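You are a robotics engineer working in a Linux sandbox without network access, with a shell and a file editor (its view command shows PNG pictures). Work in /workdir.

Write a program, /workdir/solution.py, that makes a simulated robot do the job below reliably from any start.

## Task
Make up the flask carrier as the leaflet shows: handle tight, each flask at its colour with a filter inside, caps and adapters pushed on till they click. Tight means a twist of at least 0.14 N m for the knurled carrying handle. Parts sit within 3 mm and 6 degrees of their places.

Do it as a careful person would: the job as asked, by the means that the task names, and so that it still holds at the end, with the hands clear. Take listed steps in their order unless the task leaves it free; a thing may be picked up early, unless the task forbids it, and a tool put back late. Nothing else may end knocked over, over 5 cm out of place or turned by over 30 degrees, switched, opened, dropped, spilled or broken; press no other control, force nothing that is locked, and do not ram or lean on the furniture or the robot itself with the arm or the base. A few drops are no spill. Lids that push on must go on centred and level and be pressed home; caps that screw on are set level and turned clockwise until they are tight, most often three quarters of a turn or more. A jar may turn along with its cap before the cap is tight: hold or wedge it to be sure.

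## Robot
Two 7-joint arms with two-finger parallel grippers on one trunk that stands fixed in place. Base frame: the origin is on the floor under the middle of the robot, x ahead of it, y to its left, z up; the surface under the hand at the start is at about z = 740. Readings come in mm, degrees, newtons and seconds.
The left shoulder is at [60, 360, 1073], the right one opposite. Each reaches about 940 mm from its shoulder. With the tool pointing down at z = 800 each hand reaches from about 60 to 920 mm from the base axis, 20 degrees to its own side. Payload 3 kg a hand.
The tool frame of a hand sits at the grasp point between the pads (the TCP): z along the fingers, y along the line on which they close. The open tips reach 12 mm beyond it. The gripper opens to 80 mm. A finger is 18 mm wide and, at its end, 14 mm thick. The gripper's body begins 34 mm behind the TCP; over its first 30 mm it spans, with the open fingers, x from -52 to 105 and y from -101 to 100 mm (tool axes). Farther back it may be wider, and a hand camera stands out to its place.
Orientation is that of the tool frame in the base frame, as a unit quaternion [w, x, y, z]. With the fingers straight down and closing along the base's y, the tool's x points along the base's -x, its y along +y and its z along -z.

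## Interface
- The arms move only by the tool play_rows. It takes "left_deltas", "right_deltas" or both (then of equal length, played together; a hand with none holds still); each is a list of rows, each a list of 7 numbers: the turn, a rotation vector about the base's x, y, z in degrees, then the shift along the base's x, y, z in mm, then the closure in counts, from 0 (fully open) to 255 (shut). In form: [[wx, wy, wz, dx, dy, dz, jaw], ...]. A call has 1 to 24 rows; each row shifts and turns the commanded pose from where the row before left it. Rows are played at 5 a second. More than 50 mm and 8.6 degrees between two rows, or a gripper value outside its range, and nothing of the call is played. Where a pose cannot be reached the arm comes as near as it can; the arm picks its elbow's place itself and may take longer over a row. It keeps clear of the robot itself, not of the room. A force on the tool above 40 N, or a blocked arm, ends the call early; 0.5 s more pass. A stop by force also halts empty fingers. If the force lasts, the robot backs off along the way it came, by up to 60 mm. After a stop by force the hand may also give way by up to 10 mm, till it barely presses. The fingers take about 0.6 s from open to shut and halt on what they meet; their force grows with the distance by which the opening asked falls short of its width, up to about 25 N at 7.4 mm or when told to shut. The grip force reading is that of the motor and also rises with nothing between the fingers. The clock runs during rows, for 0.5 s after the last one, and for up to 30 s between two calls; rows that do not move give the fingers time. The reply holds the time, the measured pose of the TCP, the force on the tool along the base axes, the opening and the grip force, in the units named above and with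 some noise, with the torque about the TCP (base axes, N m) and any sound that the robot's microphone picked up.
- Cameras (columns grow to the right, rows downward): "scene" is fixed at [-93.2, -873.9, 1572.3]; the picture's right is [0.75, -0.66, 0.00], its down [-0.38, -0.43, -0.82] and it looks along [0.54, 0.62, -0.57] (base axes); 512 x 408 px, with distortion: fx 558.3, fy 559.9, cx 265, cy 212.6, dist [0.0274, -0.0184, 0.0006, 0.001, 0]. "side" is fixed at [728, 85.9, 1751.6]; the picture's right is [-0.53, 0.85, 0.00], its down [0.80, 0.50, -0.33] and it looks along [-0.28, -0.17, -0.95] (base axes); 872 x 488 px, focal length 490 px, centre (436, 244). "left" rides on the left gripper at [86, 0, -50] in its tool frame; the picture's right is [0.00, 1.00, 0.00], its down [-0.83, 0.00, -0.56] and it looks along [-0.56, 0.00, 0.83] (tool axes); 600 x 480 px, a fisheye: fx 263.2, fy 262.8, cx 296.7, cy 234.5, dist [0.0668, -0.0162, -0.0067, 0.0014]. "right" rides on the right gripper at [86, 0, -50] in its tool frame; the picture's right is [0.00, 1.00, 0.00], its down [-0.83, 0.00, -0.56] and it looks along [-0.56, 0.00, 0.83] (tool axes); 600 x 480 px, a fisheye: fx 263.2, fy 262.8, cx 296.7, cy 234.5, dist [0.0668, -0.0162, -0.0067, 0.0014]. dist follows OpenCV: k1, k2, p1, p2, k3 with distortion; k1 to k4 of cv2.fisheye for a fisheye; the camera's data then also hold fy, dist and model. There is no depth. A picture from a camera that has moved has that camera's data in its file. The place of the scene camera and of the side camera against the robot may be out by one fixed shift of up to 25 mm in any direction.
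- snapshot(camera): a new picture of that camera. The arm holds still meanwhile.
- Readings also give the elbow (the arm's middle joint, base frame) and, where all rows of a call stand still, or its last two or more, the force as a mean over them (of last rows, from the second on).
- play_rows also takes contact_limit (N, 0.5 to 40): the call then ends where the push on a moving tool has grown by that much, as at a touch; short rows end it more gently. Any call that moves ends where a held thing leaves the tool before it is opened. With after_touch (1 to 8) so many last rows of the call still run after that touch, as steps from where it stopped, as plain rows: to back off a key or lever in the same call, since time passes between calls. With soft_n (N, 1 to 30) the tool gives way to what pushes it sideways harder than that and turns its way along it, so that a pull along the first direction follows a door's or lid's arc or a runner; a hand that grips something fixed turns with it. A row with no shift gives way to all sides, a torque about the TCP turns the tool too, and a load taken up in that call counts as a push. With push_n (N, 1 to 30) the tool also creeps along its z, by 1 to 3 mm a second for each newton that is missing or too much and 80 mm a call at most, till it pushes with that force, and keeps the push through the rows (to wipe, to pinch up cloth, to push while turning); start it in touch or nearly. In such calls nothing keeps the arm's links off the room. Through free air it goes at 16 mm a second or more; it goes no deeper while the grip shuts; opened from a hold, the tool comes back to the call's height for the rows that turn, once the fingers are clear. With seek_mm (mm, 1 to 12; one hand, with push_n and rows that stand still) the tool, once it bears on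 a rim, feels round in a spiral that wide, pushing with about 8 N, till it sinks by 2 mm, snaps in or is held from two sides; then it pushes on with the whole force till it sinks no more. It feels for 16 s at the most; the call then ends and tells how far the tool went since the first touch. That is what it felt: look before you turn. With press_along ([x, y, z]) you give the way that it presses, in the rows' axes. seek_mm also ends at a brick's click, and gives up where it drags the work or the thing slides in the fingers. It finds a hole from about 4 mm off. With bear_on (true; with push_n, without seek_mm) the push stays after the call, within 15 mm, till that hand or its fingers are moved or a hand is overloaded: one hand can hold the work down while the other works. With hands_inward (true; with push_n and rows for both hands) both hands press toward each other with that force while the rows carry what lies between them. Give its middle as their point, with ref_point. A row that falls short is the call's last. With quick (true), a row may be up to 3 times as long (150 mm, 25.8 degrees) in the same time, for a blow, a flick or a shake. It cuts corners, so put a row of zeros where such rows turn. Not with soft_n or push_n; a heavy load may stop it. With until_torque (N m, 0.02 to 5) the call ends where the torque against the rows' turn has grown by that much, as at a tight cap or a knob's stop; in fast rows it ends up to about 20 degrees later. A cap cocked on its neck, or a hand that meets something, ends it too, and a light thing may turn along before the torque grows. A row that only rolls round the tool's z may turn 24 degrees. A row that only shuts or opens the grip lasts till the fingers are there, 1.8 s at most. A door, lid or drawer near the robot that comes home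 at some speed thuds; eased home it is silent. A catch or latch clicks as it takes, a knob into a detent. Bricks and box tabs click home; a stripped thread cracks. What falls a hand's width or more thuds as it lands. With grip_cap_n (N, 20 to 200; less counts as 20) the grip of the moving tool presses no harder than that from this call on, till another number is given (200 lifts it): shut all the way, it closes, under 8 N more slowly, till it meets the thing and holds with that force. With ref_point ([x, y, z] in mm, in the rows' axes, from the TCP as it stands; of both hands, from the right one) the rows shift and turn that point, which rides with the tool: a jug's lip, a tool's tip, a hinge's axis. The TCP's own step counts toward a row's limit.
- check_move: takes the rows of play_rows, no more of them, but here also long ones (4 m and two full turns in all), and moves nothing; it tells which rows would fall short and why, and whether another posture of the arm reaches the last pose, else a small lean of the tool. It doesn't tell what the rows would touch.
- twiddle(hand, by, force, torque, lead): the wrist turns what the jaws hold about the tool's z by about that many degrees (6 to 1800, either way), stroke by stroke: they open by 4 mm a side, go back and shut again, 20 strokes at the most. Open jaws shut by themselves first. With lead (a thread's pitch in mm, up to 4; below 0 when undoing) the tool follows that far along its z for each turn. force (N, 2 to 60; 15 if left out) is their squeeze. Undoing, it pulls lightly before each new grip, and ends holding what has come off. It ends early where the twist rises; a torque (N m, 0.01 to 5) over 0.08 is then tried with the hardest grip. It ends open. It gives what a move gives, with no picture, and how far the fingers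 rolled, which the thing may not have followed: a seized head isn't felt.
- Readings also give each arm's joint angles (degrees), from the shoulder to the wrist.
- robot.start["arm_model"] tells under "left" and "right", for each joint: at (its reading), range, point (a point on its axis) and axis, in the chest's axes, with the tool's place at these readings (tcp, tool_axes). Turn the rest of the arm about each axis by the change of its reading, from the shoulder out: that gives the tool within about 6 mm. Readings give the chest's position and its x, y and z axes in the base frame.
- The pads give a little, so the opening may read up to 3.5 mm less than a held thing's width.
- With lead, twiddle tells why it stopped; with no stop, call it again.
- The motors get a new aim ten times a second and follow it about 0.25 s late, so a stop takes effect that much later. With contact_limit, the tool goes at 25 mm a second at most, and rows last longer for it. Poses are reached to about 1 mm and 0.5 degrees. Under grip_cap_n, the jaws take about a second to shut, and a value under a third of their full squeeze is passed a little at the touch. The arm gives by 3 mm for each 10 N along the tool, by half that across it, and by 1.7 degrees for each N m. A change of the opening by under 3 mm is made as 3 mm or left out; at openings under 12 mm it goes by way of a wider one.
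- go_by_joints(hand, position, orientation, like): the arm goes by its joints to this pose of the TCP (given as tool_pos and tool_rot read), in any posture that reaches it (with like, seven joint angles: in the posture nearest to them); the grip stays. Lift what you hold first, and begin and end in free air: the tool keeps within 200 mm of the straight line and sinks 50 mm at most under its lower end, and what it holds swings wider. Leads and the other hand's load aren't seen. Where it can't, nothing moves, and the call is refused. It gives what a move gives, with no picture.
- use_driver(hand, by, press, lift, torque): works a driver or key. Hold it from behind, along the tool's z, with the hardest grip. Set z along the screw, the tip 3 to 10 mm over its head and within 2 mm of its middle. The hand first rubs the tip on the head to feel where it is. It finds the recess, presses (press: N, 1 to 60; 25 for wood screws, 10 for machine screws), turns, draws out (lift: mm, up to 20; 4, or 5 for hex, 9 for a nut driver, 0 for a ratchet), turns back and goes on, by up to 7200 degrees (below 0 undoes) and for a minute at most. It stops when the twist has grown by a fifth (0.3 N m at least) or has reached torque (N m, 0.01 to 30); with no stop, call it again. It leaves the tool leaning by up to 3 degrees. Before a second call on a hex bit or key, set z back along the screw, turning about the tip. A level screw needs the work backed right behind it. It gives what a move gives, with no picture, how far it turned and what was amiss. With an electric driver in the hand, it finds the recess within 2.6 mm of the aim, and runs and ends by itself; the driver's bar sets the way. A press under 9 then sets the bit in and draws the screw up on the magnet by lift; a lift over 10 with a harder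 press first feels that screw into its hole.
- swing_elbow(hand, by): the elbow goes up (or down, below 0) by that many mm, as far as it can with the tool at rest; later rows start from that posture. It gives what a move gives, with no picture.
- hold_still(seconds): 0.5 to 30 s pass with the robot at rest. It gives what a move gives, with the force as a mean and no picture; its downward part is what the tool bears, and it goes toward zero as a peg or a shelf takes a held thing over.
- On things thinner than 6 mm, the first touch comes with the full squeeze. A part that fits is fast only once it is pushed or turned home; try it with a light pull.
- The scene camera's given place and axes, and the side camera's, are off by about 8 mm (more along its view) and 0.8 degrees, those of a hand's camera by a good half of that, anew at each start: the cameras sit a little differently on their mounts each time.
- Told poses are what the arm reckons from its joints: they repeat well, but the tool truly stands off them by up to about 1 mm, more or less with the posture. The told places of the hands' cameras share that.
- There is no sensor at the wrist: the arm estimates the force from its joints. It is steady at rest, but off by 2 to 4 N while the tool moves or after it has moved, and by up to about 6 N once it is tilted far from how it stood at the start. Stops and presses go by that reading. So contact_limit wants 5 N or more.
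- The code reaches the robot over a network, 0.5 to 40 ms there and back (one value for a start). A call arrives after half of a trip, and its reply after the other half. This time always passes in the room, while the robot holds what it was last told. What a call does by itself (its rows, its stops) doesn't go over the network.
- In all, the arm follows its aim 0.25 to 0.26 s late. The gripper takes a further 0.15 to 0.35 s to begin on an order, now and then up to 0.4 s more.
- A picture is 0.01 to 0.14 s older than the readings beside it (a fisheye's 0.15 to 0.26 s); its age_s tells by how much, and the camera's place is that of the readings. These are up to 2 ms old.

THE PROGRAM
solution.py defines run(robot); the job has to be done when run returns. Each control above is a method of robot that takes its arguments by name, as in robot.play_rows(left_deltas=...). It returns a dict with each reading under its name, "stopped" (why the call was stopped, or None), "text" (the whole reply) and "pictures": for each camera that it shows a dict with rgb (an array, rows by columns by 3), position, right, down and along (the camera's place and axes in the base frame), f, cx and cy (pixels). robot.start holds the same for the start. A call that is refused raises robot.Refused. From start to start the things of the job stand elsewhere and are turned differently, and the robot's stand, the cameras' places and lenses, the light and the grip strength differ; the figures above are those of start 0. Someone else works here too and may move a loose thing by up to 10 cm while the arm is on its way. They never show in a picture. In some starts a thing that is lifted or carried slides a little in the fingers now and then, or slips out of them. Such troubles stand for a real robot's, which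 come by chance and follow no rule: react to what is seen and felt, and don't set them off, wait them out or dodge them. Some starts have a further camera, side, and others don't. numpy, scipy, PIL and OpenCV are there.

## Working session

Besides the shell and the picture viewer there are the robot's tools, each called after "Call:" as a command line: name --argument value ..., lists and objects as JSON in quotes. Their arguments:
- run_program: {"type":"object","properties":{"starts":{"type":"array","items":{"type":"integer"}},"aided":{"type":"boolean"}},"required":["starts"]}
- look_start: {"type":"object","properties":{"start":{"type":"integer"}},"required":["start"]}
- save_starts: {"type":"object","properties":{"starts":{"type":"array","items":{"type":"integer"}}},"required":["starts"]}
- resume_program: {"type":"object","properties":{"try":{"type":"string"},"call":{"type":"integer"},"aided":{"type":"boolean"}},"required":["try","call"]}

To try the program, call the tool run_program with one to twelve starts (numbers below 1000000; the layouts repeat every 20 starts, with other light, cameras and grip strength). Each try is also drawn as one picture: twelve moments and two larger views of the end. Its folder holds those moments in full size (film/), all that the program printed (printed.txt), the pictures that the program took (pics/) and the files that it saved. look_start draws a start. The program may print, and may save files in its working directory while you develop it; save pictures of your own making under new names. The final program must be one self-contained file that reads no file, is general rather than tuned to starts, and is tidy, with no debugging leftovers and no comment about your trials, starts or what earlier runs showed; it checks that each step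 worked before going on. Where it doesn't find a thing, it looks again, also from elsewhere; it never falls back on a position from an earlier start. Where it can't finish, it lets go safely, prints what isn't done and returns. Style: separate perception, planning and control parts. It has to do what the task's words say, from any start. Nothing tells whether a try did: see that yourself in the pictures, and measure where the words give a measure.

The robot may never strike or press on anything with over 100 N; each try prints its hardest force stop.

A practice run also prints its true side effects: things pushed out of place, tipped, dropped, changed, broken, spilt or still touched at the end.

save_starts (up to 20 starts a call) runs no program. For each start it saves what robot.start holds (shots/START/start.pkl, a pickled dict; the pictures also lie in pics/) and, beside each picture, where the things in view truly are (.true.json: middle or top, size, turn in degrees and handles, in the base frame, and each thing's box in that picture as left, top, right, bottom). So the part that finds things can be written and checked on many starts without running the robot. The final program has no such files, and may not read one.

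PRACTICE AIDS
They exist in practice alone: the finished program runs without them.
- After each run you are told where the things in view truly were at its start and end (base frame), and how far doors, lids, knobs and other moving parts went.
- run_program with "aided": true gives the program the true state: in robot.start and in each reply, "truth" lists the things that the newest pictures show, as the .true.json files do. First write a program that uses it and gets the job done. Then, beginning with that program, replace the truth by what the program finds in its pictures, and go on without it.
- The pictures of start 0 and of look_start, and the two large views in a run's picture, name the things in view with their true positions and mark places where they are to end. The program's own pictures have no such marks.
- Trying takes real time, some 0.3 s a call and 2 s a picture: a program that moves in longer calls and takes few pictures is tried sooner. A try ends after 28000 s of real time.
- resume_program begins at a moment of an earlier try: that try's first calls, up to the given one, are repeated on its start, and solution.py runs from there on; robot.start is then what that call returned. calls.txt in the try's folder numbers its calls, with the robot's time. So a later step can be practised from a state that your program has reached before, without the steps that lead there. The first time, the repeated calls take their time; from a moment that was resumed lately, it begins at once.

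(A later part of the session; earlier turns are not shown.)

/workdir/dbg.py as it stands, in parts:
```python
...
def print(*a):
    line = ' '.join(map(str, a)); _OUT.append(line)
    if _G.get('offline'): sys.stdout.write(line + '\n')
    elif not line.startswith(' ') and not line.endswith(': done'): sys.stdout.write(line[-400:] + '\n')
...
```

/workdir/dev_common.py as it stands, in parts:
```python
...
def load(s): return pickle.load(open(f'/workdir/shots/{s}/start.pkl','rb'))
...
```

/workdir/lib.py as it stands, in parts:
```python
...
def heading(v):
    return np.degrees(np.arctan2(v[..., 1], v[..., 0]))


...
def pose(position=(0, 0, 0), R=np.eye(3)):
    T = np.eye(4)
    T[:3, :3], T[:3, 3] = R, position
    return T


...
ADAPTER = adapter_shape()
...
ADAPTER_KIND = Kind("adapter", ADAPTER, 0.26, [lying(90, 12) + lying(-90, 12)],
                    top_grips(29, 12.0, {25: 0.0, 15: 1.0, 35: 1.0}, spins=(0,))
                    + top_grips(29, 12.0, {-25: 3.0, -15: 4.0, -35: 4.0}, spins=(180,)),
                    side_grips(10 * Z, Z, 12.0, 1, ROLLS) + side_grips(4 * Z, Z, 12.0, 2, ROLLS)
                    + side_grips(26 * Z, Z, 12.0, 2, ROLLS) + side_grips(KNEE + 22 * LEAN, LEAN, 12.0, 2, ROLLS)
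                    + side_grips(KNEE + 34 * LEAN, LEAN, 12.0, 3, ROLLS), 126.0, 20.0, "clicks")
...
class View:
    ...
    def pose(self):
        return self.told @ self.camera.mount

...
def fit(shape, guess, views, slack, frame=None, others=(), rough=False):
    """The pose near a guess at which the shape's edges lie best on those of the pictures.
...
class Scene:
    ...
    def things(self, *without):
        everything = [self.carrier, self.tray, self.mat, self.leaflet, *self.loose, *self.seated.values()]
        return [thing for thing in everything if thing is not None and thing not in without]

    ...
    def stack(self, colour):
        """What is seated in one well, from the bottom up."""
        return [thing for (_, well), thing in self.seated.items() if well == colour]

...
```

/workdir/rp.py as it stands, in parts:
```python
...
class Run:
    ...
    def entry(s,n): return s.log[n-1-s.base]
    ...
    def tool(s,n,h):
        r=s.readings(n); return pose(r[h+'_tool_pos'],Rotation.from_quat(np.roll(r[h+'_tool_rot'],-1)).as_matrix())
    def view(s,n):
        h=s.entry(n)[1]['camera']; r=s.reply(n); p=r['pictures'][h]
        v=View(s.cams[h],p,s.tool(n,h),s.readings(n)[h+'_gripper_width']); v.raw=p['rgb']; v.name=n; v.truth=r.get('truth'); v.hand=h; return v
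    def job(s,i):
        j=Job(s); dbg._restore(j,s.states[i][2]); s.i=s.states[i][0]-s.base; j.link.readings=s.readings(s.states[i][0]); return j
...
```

```bash
cd /workdir; cat > t14.py <<'EOF'
from rp import *
R=Run('015')
for n in range(689,700):
    name,k,r=R.entry(n)
    print(n,name,len(k.get('right_deltas',[])),r.get('right_tool_pos'),r.get('right_gripper_width'),r.get('right_wrist_force'),r.get('stopped'))
    if 'right_deltas' in k: print(np.array(k['right_deltas']).sum(0))
vs=[R.view(n) for n in (677,691,697)]
for t in vs[1].truth: print(t)
cv2.imwrite('v/a.png',np.hstack([v.raw for v in vs])[:,:,::-1])
j=R.job(11); print(j.scene.tray.pose)
EOF
python3 t14.py
```

```text
689 snapshot 0 None None None None
690 play_rows 12 [803.5, -287.9, 816.7] 19.2 [2.5, 0.5, -0.7] None
[   1.7   -8.3   69.9   -1.7  -50.2  -30.4 2328. ]
691 snapshot 0 None None None None
692 play_rows 4 [809.0, -278.5, 813.5] 19.2 [1.8, 0.3, -0.7] None
[ -3.4   6.1   0.6   5.6   9.2  -3.  776. ]
693 play_rows 4 [808.7, -278.0, 782.1] 19.2 [2.4, 0.4, -1.0] None
[ -0.1  -0.1   0.1  -0.4   0.7 -31.7 776. ]
694 play_rows 5 [808.6, -276.5, 753.3] 19.2 [2.2, 1.1, -0.1] None
[ -0.1   0.    0.1  -0.5   0.9 -28.3 970. ]
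695 play_rows 2 [808.2, -277.8, 753.6] 19.2 [2.6, 0.8, 0.2] None
[ -0.1   0.1  -0.4  -0.4  -0.6   0.5 388. ]
696 play_rows 3 [808.1, -277.6, 753.4] 11.2 [2.9, 0.7, 0.9] None
[  0.   0.   0.   0.   0.   0. 765.]
697 snapshot 0 None None None None
698 play_rows 7 [808.1, -277.0, 805.6] 0.0 [0.7, 1.2, 0.8] stopped in row 6 (right hand): the held thing left the tool; the commanded pose is now the measured one
[   0.    0.    0.    0.    0.   54. 1785.]
699 hold_still 0 [808.1, -276.9, 805.6] 0.0 [0.4, 1.4, 0.8] None
{'name': 'flask carrier', 'centre': [632.0, -35.0, 758.0], 'size': [284.0, 66.0, 36.0], 'yaw': 28.0, 'tilt': 0, 'foot_top_z': [740.0, 776.0]}
{'name': 'red-taped flask', 'centre': [536.0, -86.0, 801.0], 'size': [40.0, 40.0, 106.0], 'yaw': -101.0, 'tilt': 0, 'foot_top_z': [748.0, 854.0]}
{'name': 'white filter insert', 'centre': [727.0, 14.0, 854.0], 'size': [30.0, 30.0, 15.0], 'yaw': 88.0, 'tilt': 0, 'foot_top_z': [847.0, 862.0]}
{'name': 'blue-taped flask', 'centre': [589.0, -58.0, 801.0], 'size': [40.0, 40.0, 106.0], 'yaw': 143.0, 'tilt': 0, 'foot_top_z': [748.0, 854.0]}
{'name': 'white filter insert', 'centre': [674.0, -13.0, 854.0], 'size': [30.0, 30.0, 15.0], 'yaw': -63.0, 'tilt': 0, 'foot_top_z': [847.0, 862.0]}
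{'name': 'yellow-taped flask', 'centre': [674.0, -13.0, 801.0], 'size': [40.0, 40.0, 106.0], 'yaw': -133.0, 'tilt': 0, 'foot_top_z': [748.0, 854.0]}
{'name': 'white filter insert', 'centre': [536.0, -87.0, 854.0], 'size': [30.0, 30.0, 15.0], 'yaw': 145.0, 'tilt': 0, 'foot_top_z': [847.0, 862.0]}
{'name': 'green-taped flask', 'centre': [727.0, 15.0, 801.0], 'size': [40.0, 40.0, 106.0], 'yaw': -102.0, 'tilt': 0, 'foot_top_z': [748.0, 854.0]}
{'name': 'white filter insert', 'centre': [589.0, -58.0, 854.0], 'size': [30.0, 30.0, 15.0], 'yaw': 45.0, 'tilt': 0, 'foot_top_z': [847.0, 862.0]}
{'name': 'knurled carrying handle', 'centre': [632.0, -35.0, 834.0], 'size': [30.0, 30.0, 144.0], 'yaw': -62.0, 'tilt': 0, 'foot_top_z': [762.0, 906.0]}
{'name': 'brown rubber cap', 'centre': [589.0, -58.0, 863.0], 'size': [48.0, 48.0, 46.0], 'yaw': 153.0, 'tilt': 0, 'foot_top_z': [840.0, 886.0]}
{'name': 'angled steel adapter', 'centre': [721.0, -224.0, 751.0], 'size': [21.0, 48.0, 89.0], 'yaw': 93.0, 'tilt': 100, 'foot_top_z': [726.0, 777.0]}
{'name': 'brown rubber cap', 'centre': [727.0, 15.0, 863.0], 'size': [48.0, 48.0, 46.0], 'yaw': -4.0, 'tilt': 0, 'foot_top_z': [840.0, 886.0]}
{'name': 'angled steel adapter', 'centre': [527.0, -71.0, 911.0], 'size': [21.0, 48.0, 89.0], 'yaw': 35.0, 'tilt': 1, 'foot_top_z': [866.0, 956.0]}
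{'name': 'brown rubber cap', 'centre': [674.0, -13.0, 863.0], 'size': [48.0, 48.0, 46.0], 'yaw': -69.0, 'tilt': 0, 'foot_top_z': [840.0, 886.0]}
{'name': 'angled steel adapter', 'centre': [807.0, -239.0, 749.0], 'size': [21.0, 48.0, 89.0], 'yaw': -160.0, 'tilt': 92, 'foot_top_z': [733.0, 764.0]}
[[   1.     0.    -0.   648.6]
 [  -0.     1.     0.  -304.5]
 [   0.    -0.     1.   740. ]
 [   0.     0.     0.     1. ]]
```

View /workdir/v/a.png

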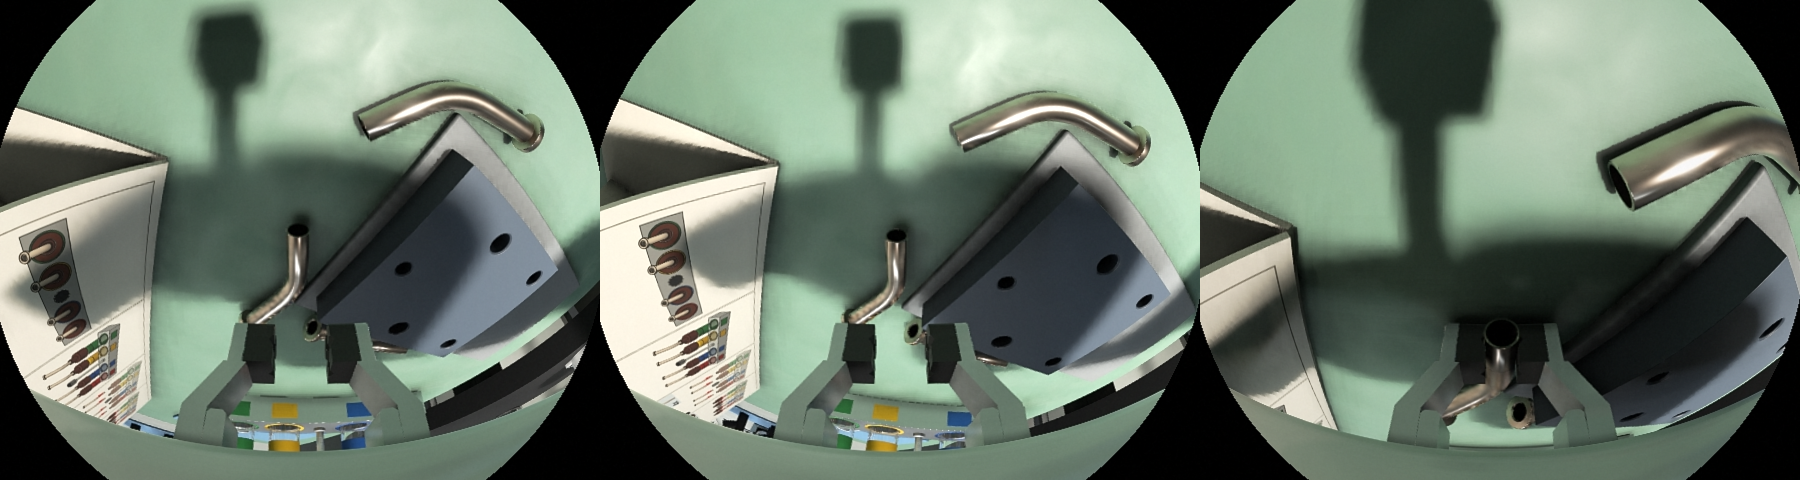

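```bash
cd /workdir; python3 - <<'EOF'
import json,glob
for s in (0,2,4,7,9,13):
    ts={}
    for f in glob.glob(f'shots/{s}/pics/*.true.json'):
        d=json.load(open(f))
        for t in (d if isinstance(d,list) else d.get('things',[])): ts[(t['name'],tuple(t['centre']))]=t
    print(s,[(t['name'][:8],t['centre'],t['yaw'],t.get('tilt'),t['size']) for t in ts.values() if 'adapter' in t['name'] or 'tray' in t['name'] or 'carrier' in t['name']])
EOF
ls runs/015_start2 runs/009_start4; cat runs/009_start4/printed.txt | tail -20; python3 - <<'EOF'
import sys; sys.path.insert(0,'/workdir')
from rp import *
R=Run('015')
v=R.view(670); j=R.job(10); ad=j.scene.seated[ADAPTER_KIND,'red']
T=fit(ADAPTER,ad.pose,[v],(1.5,1.5,2,1,1,8),pose(ad.pose[:3,3]),j.scene.things(ad))
print(heading(T[:3,0]),T[:3,3],ad.pose[:3,3],heading(ad.pose[:3,0]))
print('tool',heading(R.tool(666,'left')[:3,1]))
for n in (636,641,643,670): print(n,[(t['yaw'],t['tilt'],t['centre']) for t in R.view(n).truth if 'adapter' in t['name']], heading(R.tool(n,'left')[:3,1]))
cv2.imwrite('v/a.png',np.hstack([R.view(n).raw for n in (643,670)])[:,:,::-1])
EOF
```

```text
0 [('flask ca', [567.0, 0.0, 758.0], 150.0, 0, [284.0, 66.0, 36.0]), ('angled s', [580.0, -213.0, 790.0], -90.0, 4, [21.0, 48.0, 89.0]), ('angled s', [581.0, -344.0, 751.0], -93.0, 90, [21.0, 48.0, 89.0]), ('angled s', [642.0, -213.0, 790.0], -90.0, 4, [21.0, 48.0, 89.0])]
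2 [('flask ca', [633.0, -36.0, 758.0], 28.0, 0, [284.0, 66.0, 36.0]), ('angled s', [722.0, -223.0, 751.0], 95.0, 100, [21.0, 48.0, 89.0]), ('angled s', [680.0, -347.0, 790.0], -90.0, 4, [21.0, 48.0, 89.0]), ('angled s', [807.0, -239.0, 749.0], -160.0, 92, [21.0, 48.0, 89.0])]
4 [('flask ca', [546.0, 7.0, 758.0], 7.0, 0, [284.0, 66.0, 36.0]), ('angled s', [576.0, -167.0, 790.0], -93.0, 4, [21.0, 48.0, 89.0]), ('angled s', [571.0, -250.0, 790.0], -93.0, 4, [21.0, 48.0, 89.0]), ('angled s', [638.0, -170.0, 790.0], -93.0, 4, [21.0, 48.0, 89.0])]
7 [('flask ca', [544.0, 63.0, 758.0], -70.0, 0, [284.0, 66.0, 36.0]), ('angled s', [576.0, -171.0, 790.0], -94.0, 4, [21.0, 48.0, 89.0]), ('angled s', [571.0, -255.0, 790.0], -94.0, 4, [21.0, 48.0, 89.0]), ('angled s', [681.0, -154.0, 749.0], 54.0, 92, [21.0, 48.0, 89.0])]
9 [('flask ca', [525.0, -67.0, 758.0], 9.0, 0, [284.0, 66.0, 36.0]), ('angled s', [573.0, -204.0, 790.0], -85.0, 4, [21.0, 48.0, 89.0]), ('angled s', [578.0, -325.0, 753.0], -81.0, 104, [21.0, 48.0, 89.0]), ('angled s', [635.0, -199.0, 790.0], -85.0, 4, [21.0, 48.0, 89.0])]
13 [('flask ca', [595.0, -89.0, 758.0], 0.0, 0, [284.0, 66.0, 36.0]), ('angled s', [630.0, -263.0, 790.0], -90.0, 4, [21.0, 48.0, 89.0]), ('angled s', [630.0, -347.0, 790.0], -90.0, 4, [21.0, 48.0, 89.0]), ('angled s', [732.0, -239.0, 749.0], 37.0, 92, [21.0, 48.0, 89.0])]
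runs/009_start4:
calls.txt
film
film.png
pics
printed.txt
shots.pkl
solution.py

runs/015_start2:
calls.txt
debug.txt
film
film.png
log.pkl
pics
printed.txt
solution.py
blue t 412.8 p [553.2, -249.5, 791.7] eul [ -0.3 -21.3  -2.7] F [1.5, 0.6, 1.2] T [0.04, 0.16, 0.03] w 12.0 23.2 stop None []
 t 420.5 p [498.8, 0.8, 936.5] eul [  0.1 -24.9  96.7] F [0.3, 0.1, -0.6] T [-0.15, 0.07, 0.22] w 12.0 23.4 stop None []
   TRUTH [('angled s', [497.0, 18.0, 935.0], 6.0, 1)]
   >> ["right joints allow a turn about the tool's z of: [220.0, -110.0]", 'heard: snap'] {"right joints allow a turn about the tool's z of": [220.0, -110.0], 'heard': 'snap'}
 935.0:-0 933.7:-0 932.1:0 930.7:1 929.1:0 927.7:0 925.8:-0 925.0:2 924.0:3 923.5:5 920.6:3 919.2:3 918.2:3 917.4:6 917.1:7 916.4:10 916.1:11 915.5:12 911.4:8['heard: snap'] 911.2:11 911.2:14 911.1:17 911.1:19
   TRUTH [('angled s', [498.0, 18.0, 910.0], 7.0, 0)]
 911.1:16 911.1:14 911.1:10 911.1:8 911.2:4 911.2:2 911.7:-3 913.7:-3
   TRUTH [('angled s', [497.0, 18.0, 913.0], 7.0, 0)]
   TRUTH [('angled s', [497.0, 18.0, 911.0], 7.0, 0)]
yellow t 466.3 p [557.4, -166.2, 786.3] eul [ -0.  -20.9  -3.1] F [1.2, 1.4, 0.1] T [0.16, 0.18, 0.14] w 12.0 22.9 stop None []
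 t 474.0 p [593.8, 13.8, 929.6] eul [  0.1 -24.9  97.1] F [0.7, -1.0, -0.7] T [-0.07, 0.04, 0.16] w 12.0 22.7 stop None []
   TRUTH [('angled s', [592.0, 31.0, 934.0], 8.0, 0), ('angled s', [497.0, 18.0, 911.0], 7.0, 0)]
   >> ["right joints allow a turn about the tool's z of: [220.0, -170.0]", 'heard: snap'] {"right joints allow a turn about the tool's z of": [220.0, -170.0], 'heard': 'snap'}
 928.5:-0 927.6:0 925.6:0 924.6:0 922.4:0 921.1:0 920.1:1 919.0:3 918.3:4 917.5:6 914.3:3 912.9:3 912.5:5 912.1:6 911.6:8 911.1:9 910.6:11 910.1:12 906.1:8['heard: snap'] 906.1:11 906.0:13 905.9:16 905.7:18
   TRUTH [('angled s', [593.0, 31.0, 910.0], 8.0, 0), ('angled s', [497.0, 18.0, 911.0], 7.0, 0)]
 905.7:16 905.8:13 905.8:11 905.6:7 905.6:5 905.7:2 905.7:-0 907.2:-3
   TRUTH [('angled s', [592.0, 31.0, 912.0], 8.0, 0), ('angled s', [497.0, 18.0, 911.0], 7.0, 0)]
   TRUTH [('angled s', [592.0, 31.0, 911.0], 8.0, 0), ('angled s', [497.0, 18.0, 911.0], 7.0, 0)]
33.62965999795171 [535.9 -87.2 867.9] [534.9 -87.6 866. ] 27.98207923347453
tool 27.903779108441597
636 [(94.0, 100, [722.0, -223.0, 752.0]), (130.0, 40, [485.0, -6.0, 1018.0]), (-160.0, 92, [807.0, -239.0, 749.0])] 122.40813815842652
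641 [(94.0, 100, [722.0, -223.0, 752.0]), (34.0, 1, [526.0, -73.0, 976.0]), (-160.0, 92, [807.0, -239.0, 749.0])] 27.786981796553874
643 [(94.0, 100, [722.0, -223.0, 752.0]), (35.0, 2, [526.0, -72.0, 943.0]), (-160.0, 92, [807.0, -239.0, 749.0])] 27.796340644216794
670 [(94.0, 100, [722.0, -223.0, 752.0]), (35.0, 1, [527.0, -71.0, 911.0]), (-160.0, 92, [807.0, -239.0, 749.0])] 28.00323224110093
```

View /workdir/v/a.png

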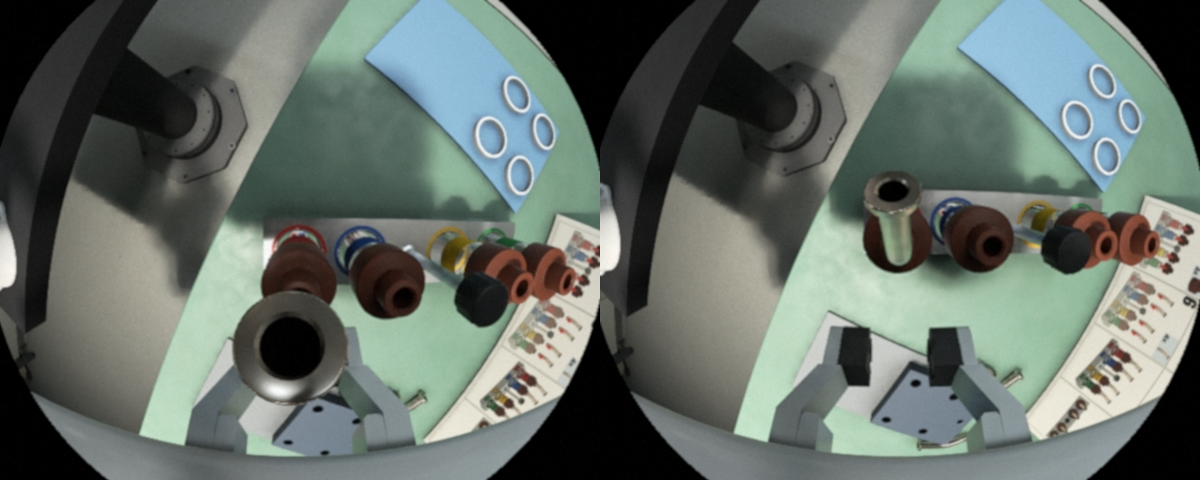

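```bash
cd /workdir; cat dv.py | head -60; cat > t15.py <<'EOF'
import pickle,numpy as np,cv2,json,glob
ims=[]
for s in range(20):
    st=pickle.load(open(f'shots/{s}/start.pkl','rb')); p=st['pictures']['scene']
    xs,ys=np.meshgrid(np.arange(1100,100,-4.),np.arange(750,-750,-4.),indexing='ij')
    P=np.stack([xs,ys,740+0*xs],-1)-np.array(p['position'])
    c=P@np.array([p['right'],p['down'],p['along']]).T
    u=c[...,0]/c[...,2]*p['f']+p['cx']; v=c[...,1]/c[...,2]*p['f']+p['cy']
    im=cv2.remap(p['rgb'],u.astype('f4'),v.astype('f4'),cv2.INTER_LINEAR)
    for x in (300,400): cv2.line(im,(0,(1100-x)//4),(400,(1100-x)//4),(255,0,0),1)
    cv2.putText(im,str(s),(5,20),0,0.7,(255,255,0),2)
    ims.append(im)
cv2.imwrite('v/a.png',np.vstack([np.hstack(ims[i:i+5]) for i in range(0,20,5)])[:,:,::-1])
EOF
python3 t15.py
```

```text
import sys, time, pickle, glob
import lib
from lib import *
from dev_common import shots, label, grid as mosaic, truth as layout_truth
np.set_printoptions(precision=1,suppress=True,linewidth=170)
NOM=pose((86,0,-50),np.column_stack([[0,1,0],unit(np.array([-.8272,0,-.5619])),unit(np.array([-.5619,0,.8272]))]))
def mkviews(S,opening=80):
    cams={};V={}
    for n,(_,c,p,r) in S.items():
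        if c in('left','right'):
            cam=cams.setdefault(c,None) or Camera(p); cams[c]=cam
            told=pose(p['position'],Rotation.from_matrix(np.column_stack([p['right'],p['down'],p['along']])).as_matrix())
            V[n]=View(cam,p,told@inverse(NOM),opening.get(n,80) if isinstance(opening,dict) else opening); V[n].raw=p['rgb']; V[n].hand=c; V[n].name=n
    return cams,V
def crop(view,items,half=60,scale=3,centre=None,gain=True,mask=False):
    """items: list of (shape,T[,colour]); crop round first"""
    sh,T=items[0][:2]
    c=apply(T,sh.middle) if centre is None else centre
    uv=view.project(c); hp=half*263/np.linalg.norm(c-view.eye); s=scale*60/hp
    n=int(2*60*scale)
    M=np.array([[-s,0,n/2+s*uv[0]],[0,-s,n/2+s*uv[1]]])
    raw=view.raw if hasattr(view,'raw') else view.rgb.astype(np.uint8)
    im=cv2.warpAffine(np.ascontiguousarray(raw[:,:,::-1]),M,(n,n),flags=cv2.INTER_CUBIC)
    if gain: im=(255*(im/max(1,np.percentile(im,99.5))).clip(0,1)**.7).astype(np.uint8)
    for it in items:
        P=visible_contour(view,it[0],it[1])[0]
        if not len(P): continue
        for q in view.project(P)@M[:,:2].T+M[:,2]:
            cv2.circle(im,(int(q[0]*8),int(q[1]*8)),8,it[2] if len(it)>2 else (255,0,255),-1,cv2.LINE_AA,3)
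    return label(im,getattr(view,'name',''))
def whole(view,items,scale=1):
    raw=view.raw if hasattr(view,'raw') else view.rgb.astype(np.uint8)
    im=cv2.resize(np.ascontiguousarray(raw[:,:,::-1]),None,fx=scale,fy=scale)
    for it in items:
        P=visible_contour(view,it[0],it[1])[0]
        if not len(P): continue
        for q in (view.project(P)+.5)*scale-.5: cv2.circle(im,(int(q[0]*8),int(q[1]*8)),5,it[2] if len(it)>2 else (255,0,255),-1,cv2.LINE_AA,3)
    return label(im[::-1,::-1],getattr(view,'name',''))
def tpose(t,h):
    return pose(np.array(t['centre'])-h/2*Z,turn(Z,t['yaw']))
STARTS=[20,21,22,25,26,29,30,31,36,37]
def survey(s):
    S=shots(f'012_start{s}'); cams,V=mkviews(S)
    tr=S['start'][3]['truth']; C=tpose([t for t in tr if 'carrier' in t['name']][0],36)
    for h in cams:
        vs=[V[h+str(i)] for i in range(5)]; find_pads(cams[h],vs[:2]); cams[h].first=cams[h].mount.copy(); calibrate(cams[h],vs,C)
    return cams,V,tr,C
def ortho(v,x0,x1,y0,y1,z,res=.5,step=20):
    u,w=np.meshgrid(np.arange(x0,x1,res),np.arange(y1,y0,-res))
    uv=v.project(np.dstack([u,w,0*u+z])).astype(np.float32)
    im=cv2.remap(np.ascontiguousarray(v.raw[:,:,::-1]),uv,None,cv2.INTER_CUBIC); im=(255*(im/255)**.7).astype(np.uint8)
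    for k in np.arange(np.ceil(x0/step)*step,x1,step):
        c=int((k-x0)/res); cv2.line(im,(c,0),(c,8),(0,0,255),1); cv2.putText(im,str(int(k)),(c-10,20),0,.35,(0,0,255),1)
    for k in np.arange(np.ceil(y0/step)*step,y1,step):
        c=int((y1-k)/res); cv2.line(im,(0,c),(8,c),(0,0,255),1); cv2.putText(im,str(int(k)),(10,c+3),0,.35,(0,0,255),1)
    return im
```

View /workdir/v/a.png

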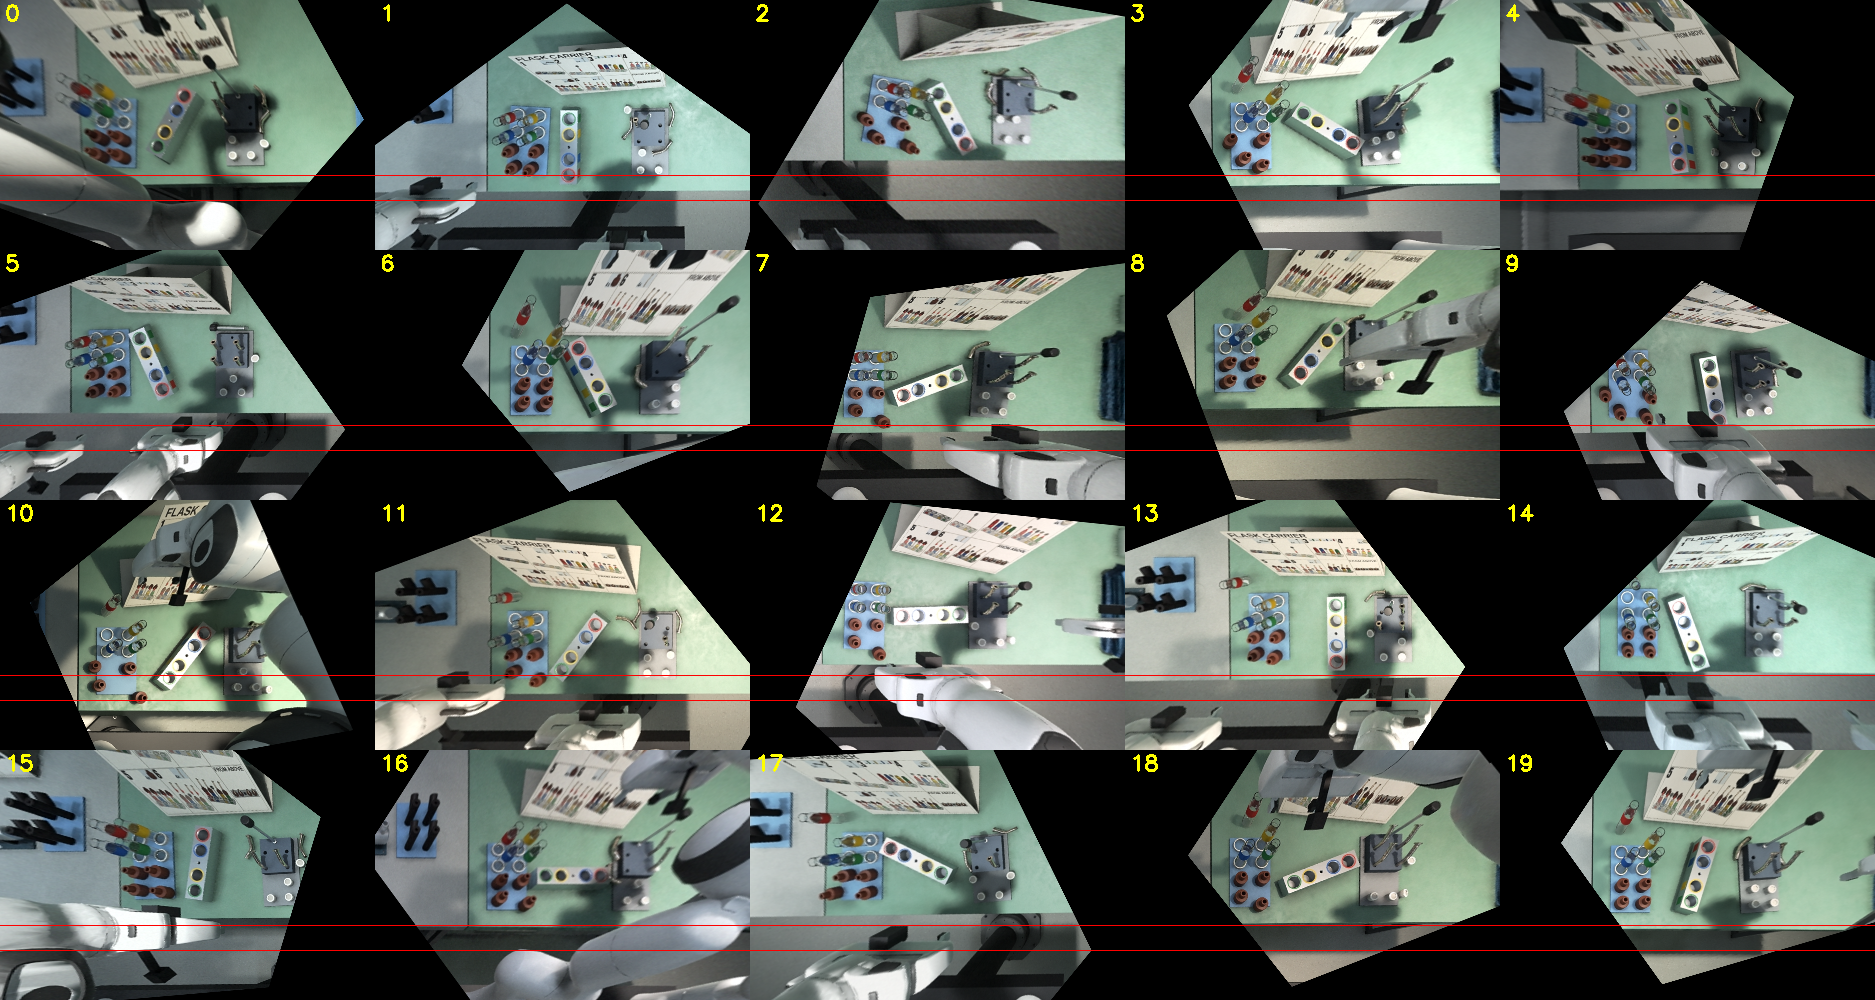

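```bash
cd /workdir; grep -h -B1 "^  height" runs/014_start*/debug.txt | grep seated | awk '{print $4,$5,$6,$7,$8}' | sed 's/ at.*//' | sort | awk '{printf "%s; ", $0}'; echo; for s in 1 2 3 4; do grep -h "took" runs/014_start$s/debug.txt | head -1 | cut -c1-60; done; grep -h "twist\|twiddle" runs/014_start*/debug.txt | cut -c1-260 | head -30
```

```text
grep: runs/014_start*/debug.txt: No such file or directory
grep: runs/014_start1/debug.txt: No such file or directory
grep: runs/014_start2/debug.txt: No such file or directory
grep: runs/014_start3/debug.txt: No such file or directory
grep: runs/014_start4/debug.txt: No such file or directory
grep: runs/014_start*/debug.txt: No such file or directory
```

```bash
cd /workdir; grep -h -B1 "^  height" runs/014_start*/printed.txt | grep seated | awk '{print $4,$5,$6,$7,$8}' | sed 's/ at.*//' | sort | awk '{printf "%s; ", $0}'; echo; for s in 1 2 3 4; do grep -h "took" runs/014_start$s/printed.txt | head -1 | cut -c1-60; done; grep -h "twist\|twiddle" runs/014_start*/printed.txt | cut -c1-260 | head -30; grep -h "lower" runs/014_start1/printed.txt | head -9 | cut -c1-250
```

```text
blue flask q 0.29; blue flask q 0.32; blue flask q 0.33; blue flask q 0.41; cap q 0.52; filter q 0.69; filter q 0.70; filter q 0.71; filter q 0.73; filter q 0.74; filter q 0.75; filter q 0.77; filter q 0.78; filter q 0.80; filter q 0.81; filter q 0.81; filter q 0.81; filter q 0.81; filter q 0.82; filter q 0.82; filter q 0.82; green flask q 0.51; green flask q 0.55; green flask q 0.55; green flask q 0.58; handle q 0.52; handle q 0.63; handle q 0.64; handle q 0.66; red flask q 0.44; red flask q 0.50; red flask q 0.52; red flask q 0.58; yellow flask q 0.45; yellow flask q 0.46; yellow flask q 0.48; yellow flask q 0.51; 
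   #32 t74 took w 29.6 F 20.7 right tilt 0 pt [  0.   0. 132
   #33 t74 took w 29.2 F 43.0 right tilt 0 pt [  0.   0. 132
   #33 t74 took w 29.3 F 23.1 right tilt 0 pt [  0.   0. 132
   #39 t86 took w 29.5 F 23.5 right tilt 0 pt [  0.   0. 132
   #54 t207 [twiddle] stopped=the twist at the wrist rose to the torque asked for heard=None
   #61 t215 twist [0.2, 0.25, 0.12, 0.2, 0.37, 0.27]
   #67 t221 twist [0.08, -0.11, -0.15, -0.1, 0.09]
  height 5.6 clicked False twist 0.3075 merit 0.63
  height 0.2 clicked False twist None merit 0.58
  height 0.5 clicked False twist None merit 0.41
  height -0.1 clicked False twist None merit 0.45
  height 0.4 clicked False twist None merit 0.55
  height 2.7 clicked False twist None merit 0.82
  height 2.4 clicked False twist None merit 0.81
  height 2.8 clicked False twist None merit 0.81
  height 3.0 clicked False twist None merit 0.81
  height 0.3 clicked True twist None merit 0.52
   #52 t208 [twiddle] stopped=the twist at the wrist rose to the torque asked for heard=None
   #59 t215 twist [0.14, 0.33, 0.45, 0.46, 0.4, 0.41]
   #65 t221 twist [-0.07, -0.05, -0.11, -0.13, -0.13]
  height 5.4 clicked False twist 0.535 merit 0.64
  height 1.3 clicked False twist None merit 0.52
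  height 0.8 clicked False twist None merit 0.32
  height 0.4 clicked False twist None merit 0.48
  height 0.5 clicked False twist None merit 0.55
  height 2.6 clicked False twist None merit 0.71
  height 2.7 clicked False twist None merit 0.70
  height 2.1 clicked False twist None merit 0.74
  height 2.6 clicked False twist None merit 0.73
   #53 t205 [twiddle] stopped=the twist at the wrist rose to the torque asked for heard=None
   #60 t212 twist [0.17, 0.19, 0.15, 0.06, 0.09, 0.14]
   #66 t218 twist [-0.04, -0.06, -0.02, -0.02, -0.01]
   #67 t230 [twiddle] stopped=the twist at the wrist rose to the torque asked for heard=None
   #74 t237 twist [0.37, 0.44, 0.49, 0.38, 0.28, 0.3]
   #52 t96 lower 5.6 False 913.0:-1 910.9:-1 908.5:-1 906.4:-1 904.6:-1 902.3:-1 899.4:-1 899.4:2 899.4:3 F [-0.2  2.1  2.6]
   #104 t265 lower 0.2 False 886.4:1 884.4:1 882.7:1 880.4:1 878.6:0 876.6:0 872.8:0 869.4:1 865.9:0 862.4:0 858.8:0 855.5:0 854.3:-0 F [ 1.5  1.4 -0.2]
   #142 t311 lower 0.5 False 888.4:1 886.0:1 884.3:1 882.6:1 880.4:1 878.6:1 874.9:1 871.4:1 867.7:1 864.8:0 861.5:1 857.6:1 856.4:1 F [ 0.8 -0.4  1. ]
   #181 t357 lower -0.1 False 888.1:1 885.9:0 883.9:-1 881.6:-1 879.8:-0 878.0:-0 874.3:-0 870.7:1 867.7:-1 864.0:-0 860.8:-1 856.6:1 856.7:1 855.6:1 F [0.6 0.6 1.3]
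   #218 t397 lower 0.4 False 886.6:1 884.4:1 882.6:1 880.3:0 878.6:0 876.6:0 873.3:1 869.7:0 866.3:-0 862.7:-0 859.4:-0 855.5:1 854.4:1 F [0.3 0.6 0.5]
   #250 t437 lower 2.7 False 878.1:-1 875.9:-0 873.8:-1 872.0:-0 870.9:0 869.9:1 868.4:1 F [0.8 0.6 0.8]
   #282 t480 lower 2.4 False 878.7:-0 876.6:0 874.8:0 872.3:0 871.3:0 870.3:1 869.2:1 F [1.2 0.2 1.5]
   #314 t522 lower 2.8 False 877.9:0 875.9:0 873.7:0 871.8:0 870.6:0 869.2:1 868.6:1 868.2:2 F [0.2 0.3 2.4]
   #351 t564 lower 3.0 False 876.1:-2 873.8:-2 871.9:-2 869.4:-1 868.4:-1 867.1:-1 866.5:1 866.4:2 866.4:3 866.4:5 866.4:3 F [1.2 0.8 2.6]
```

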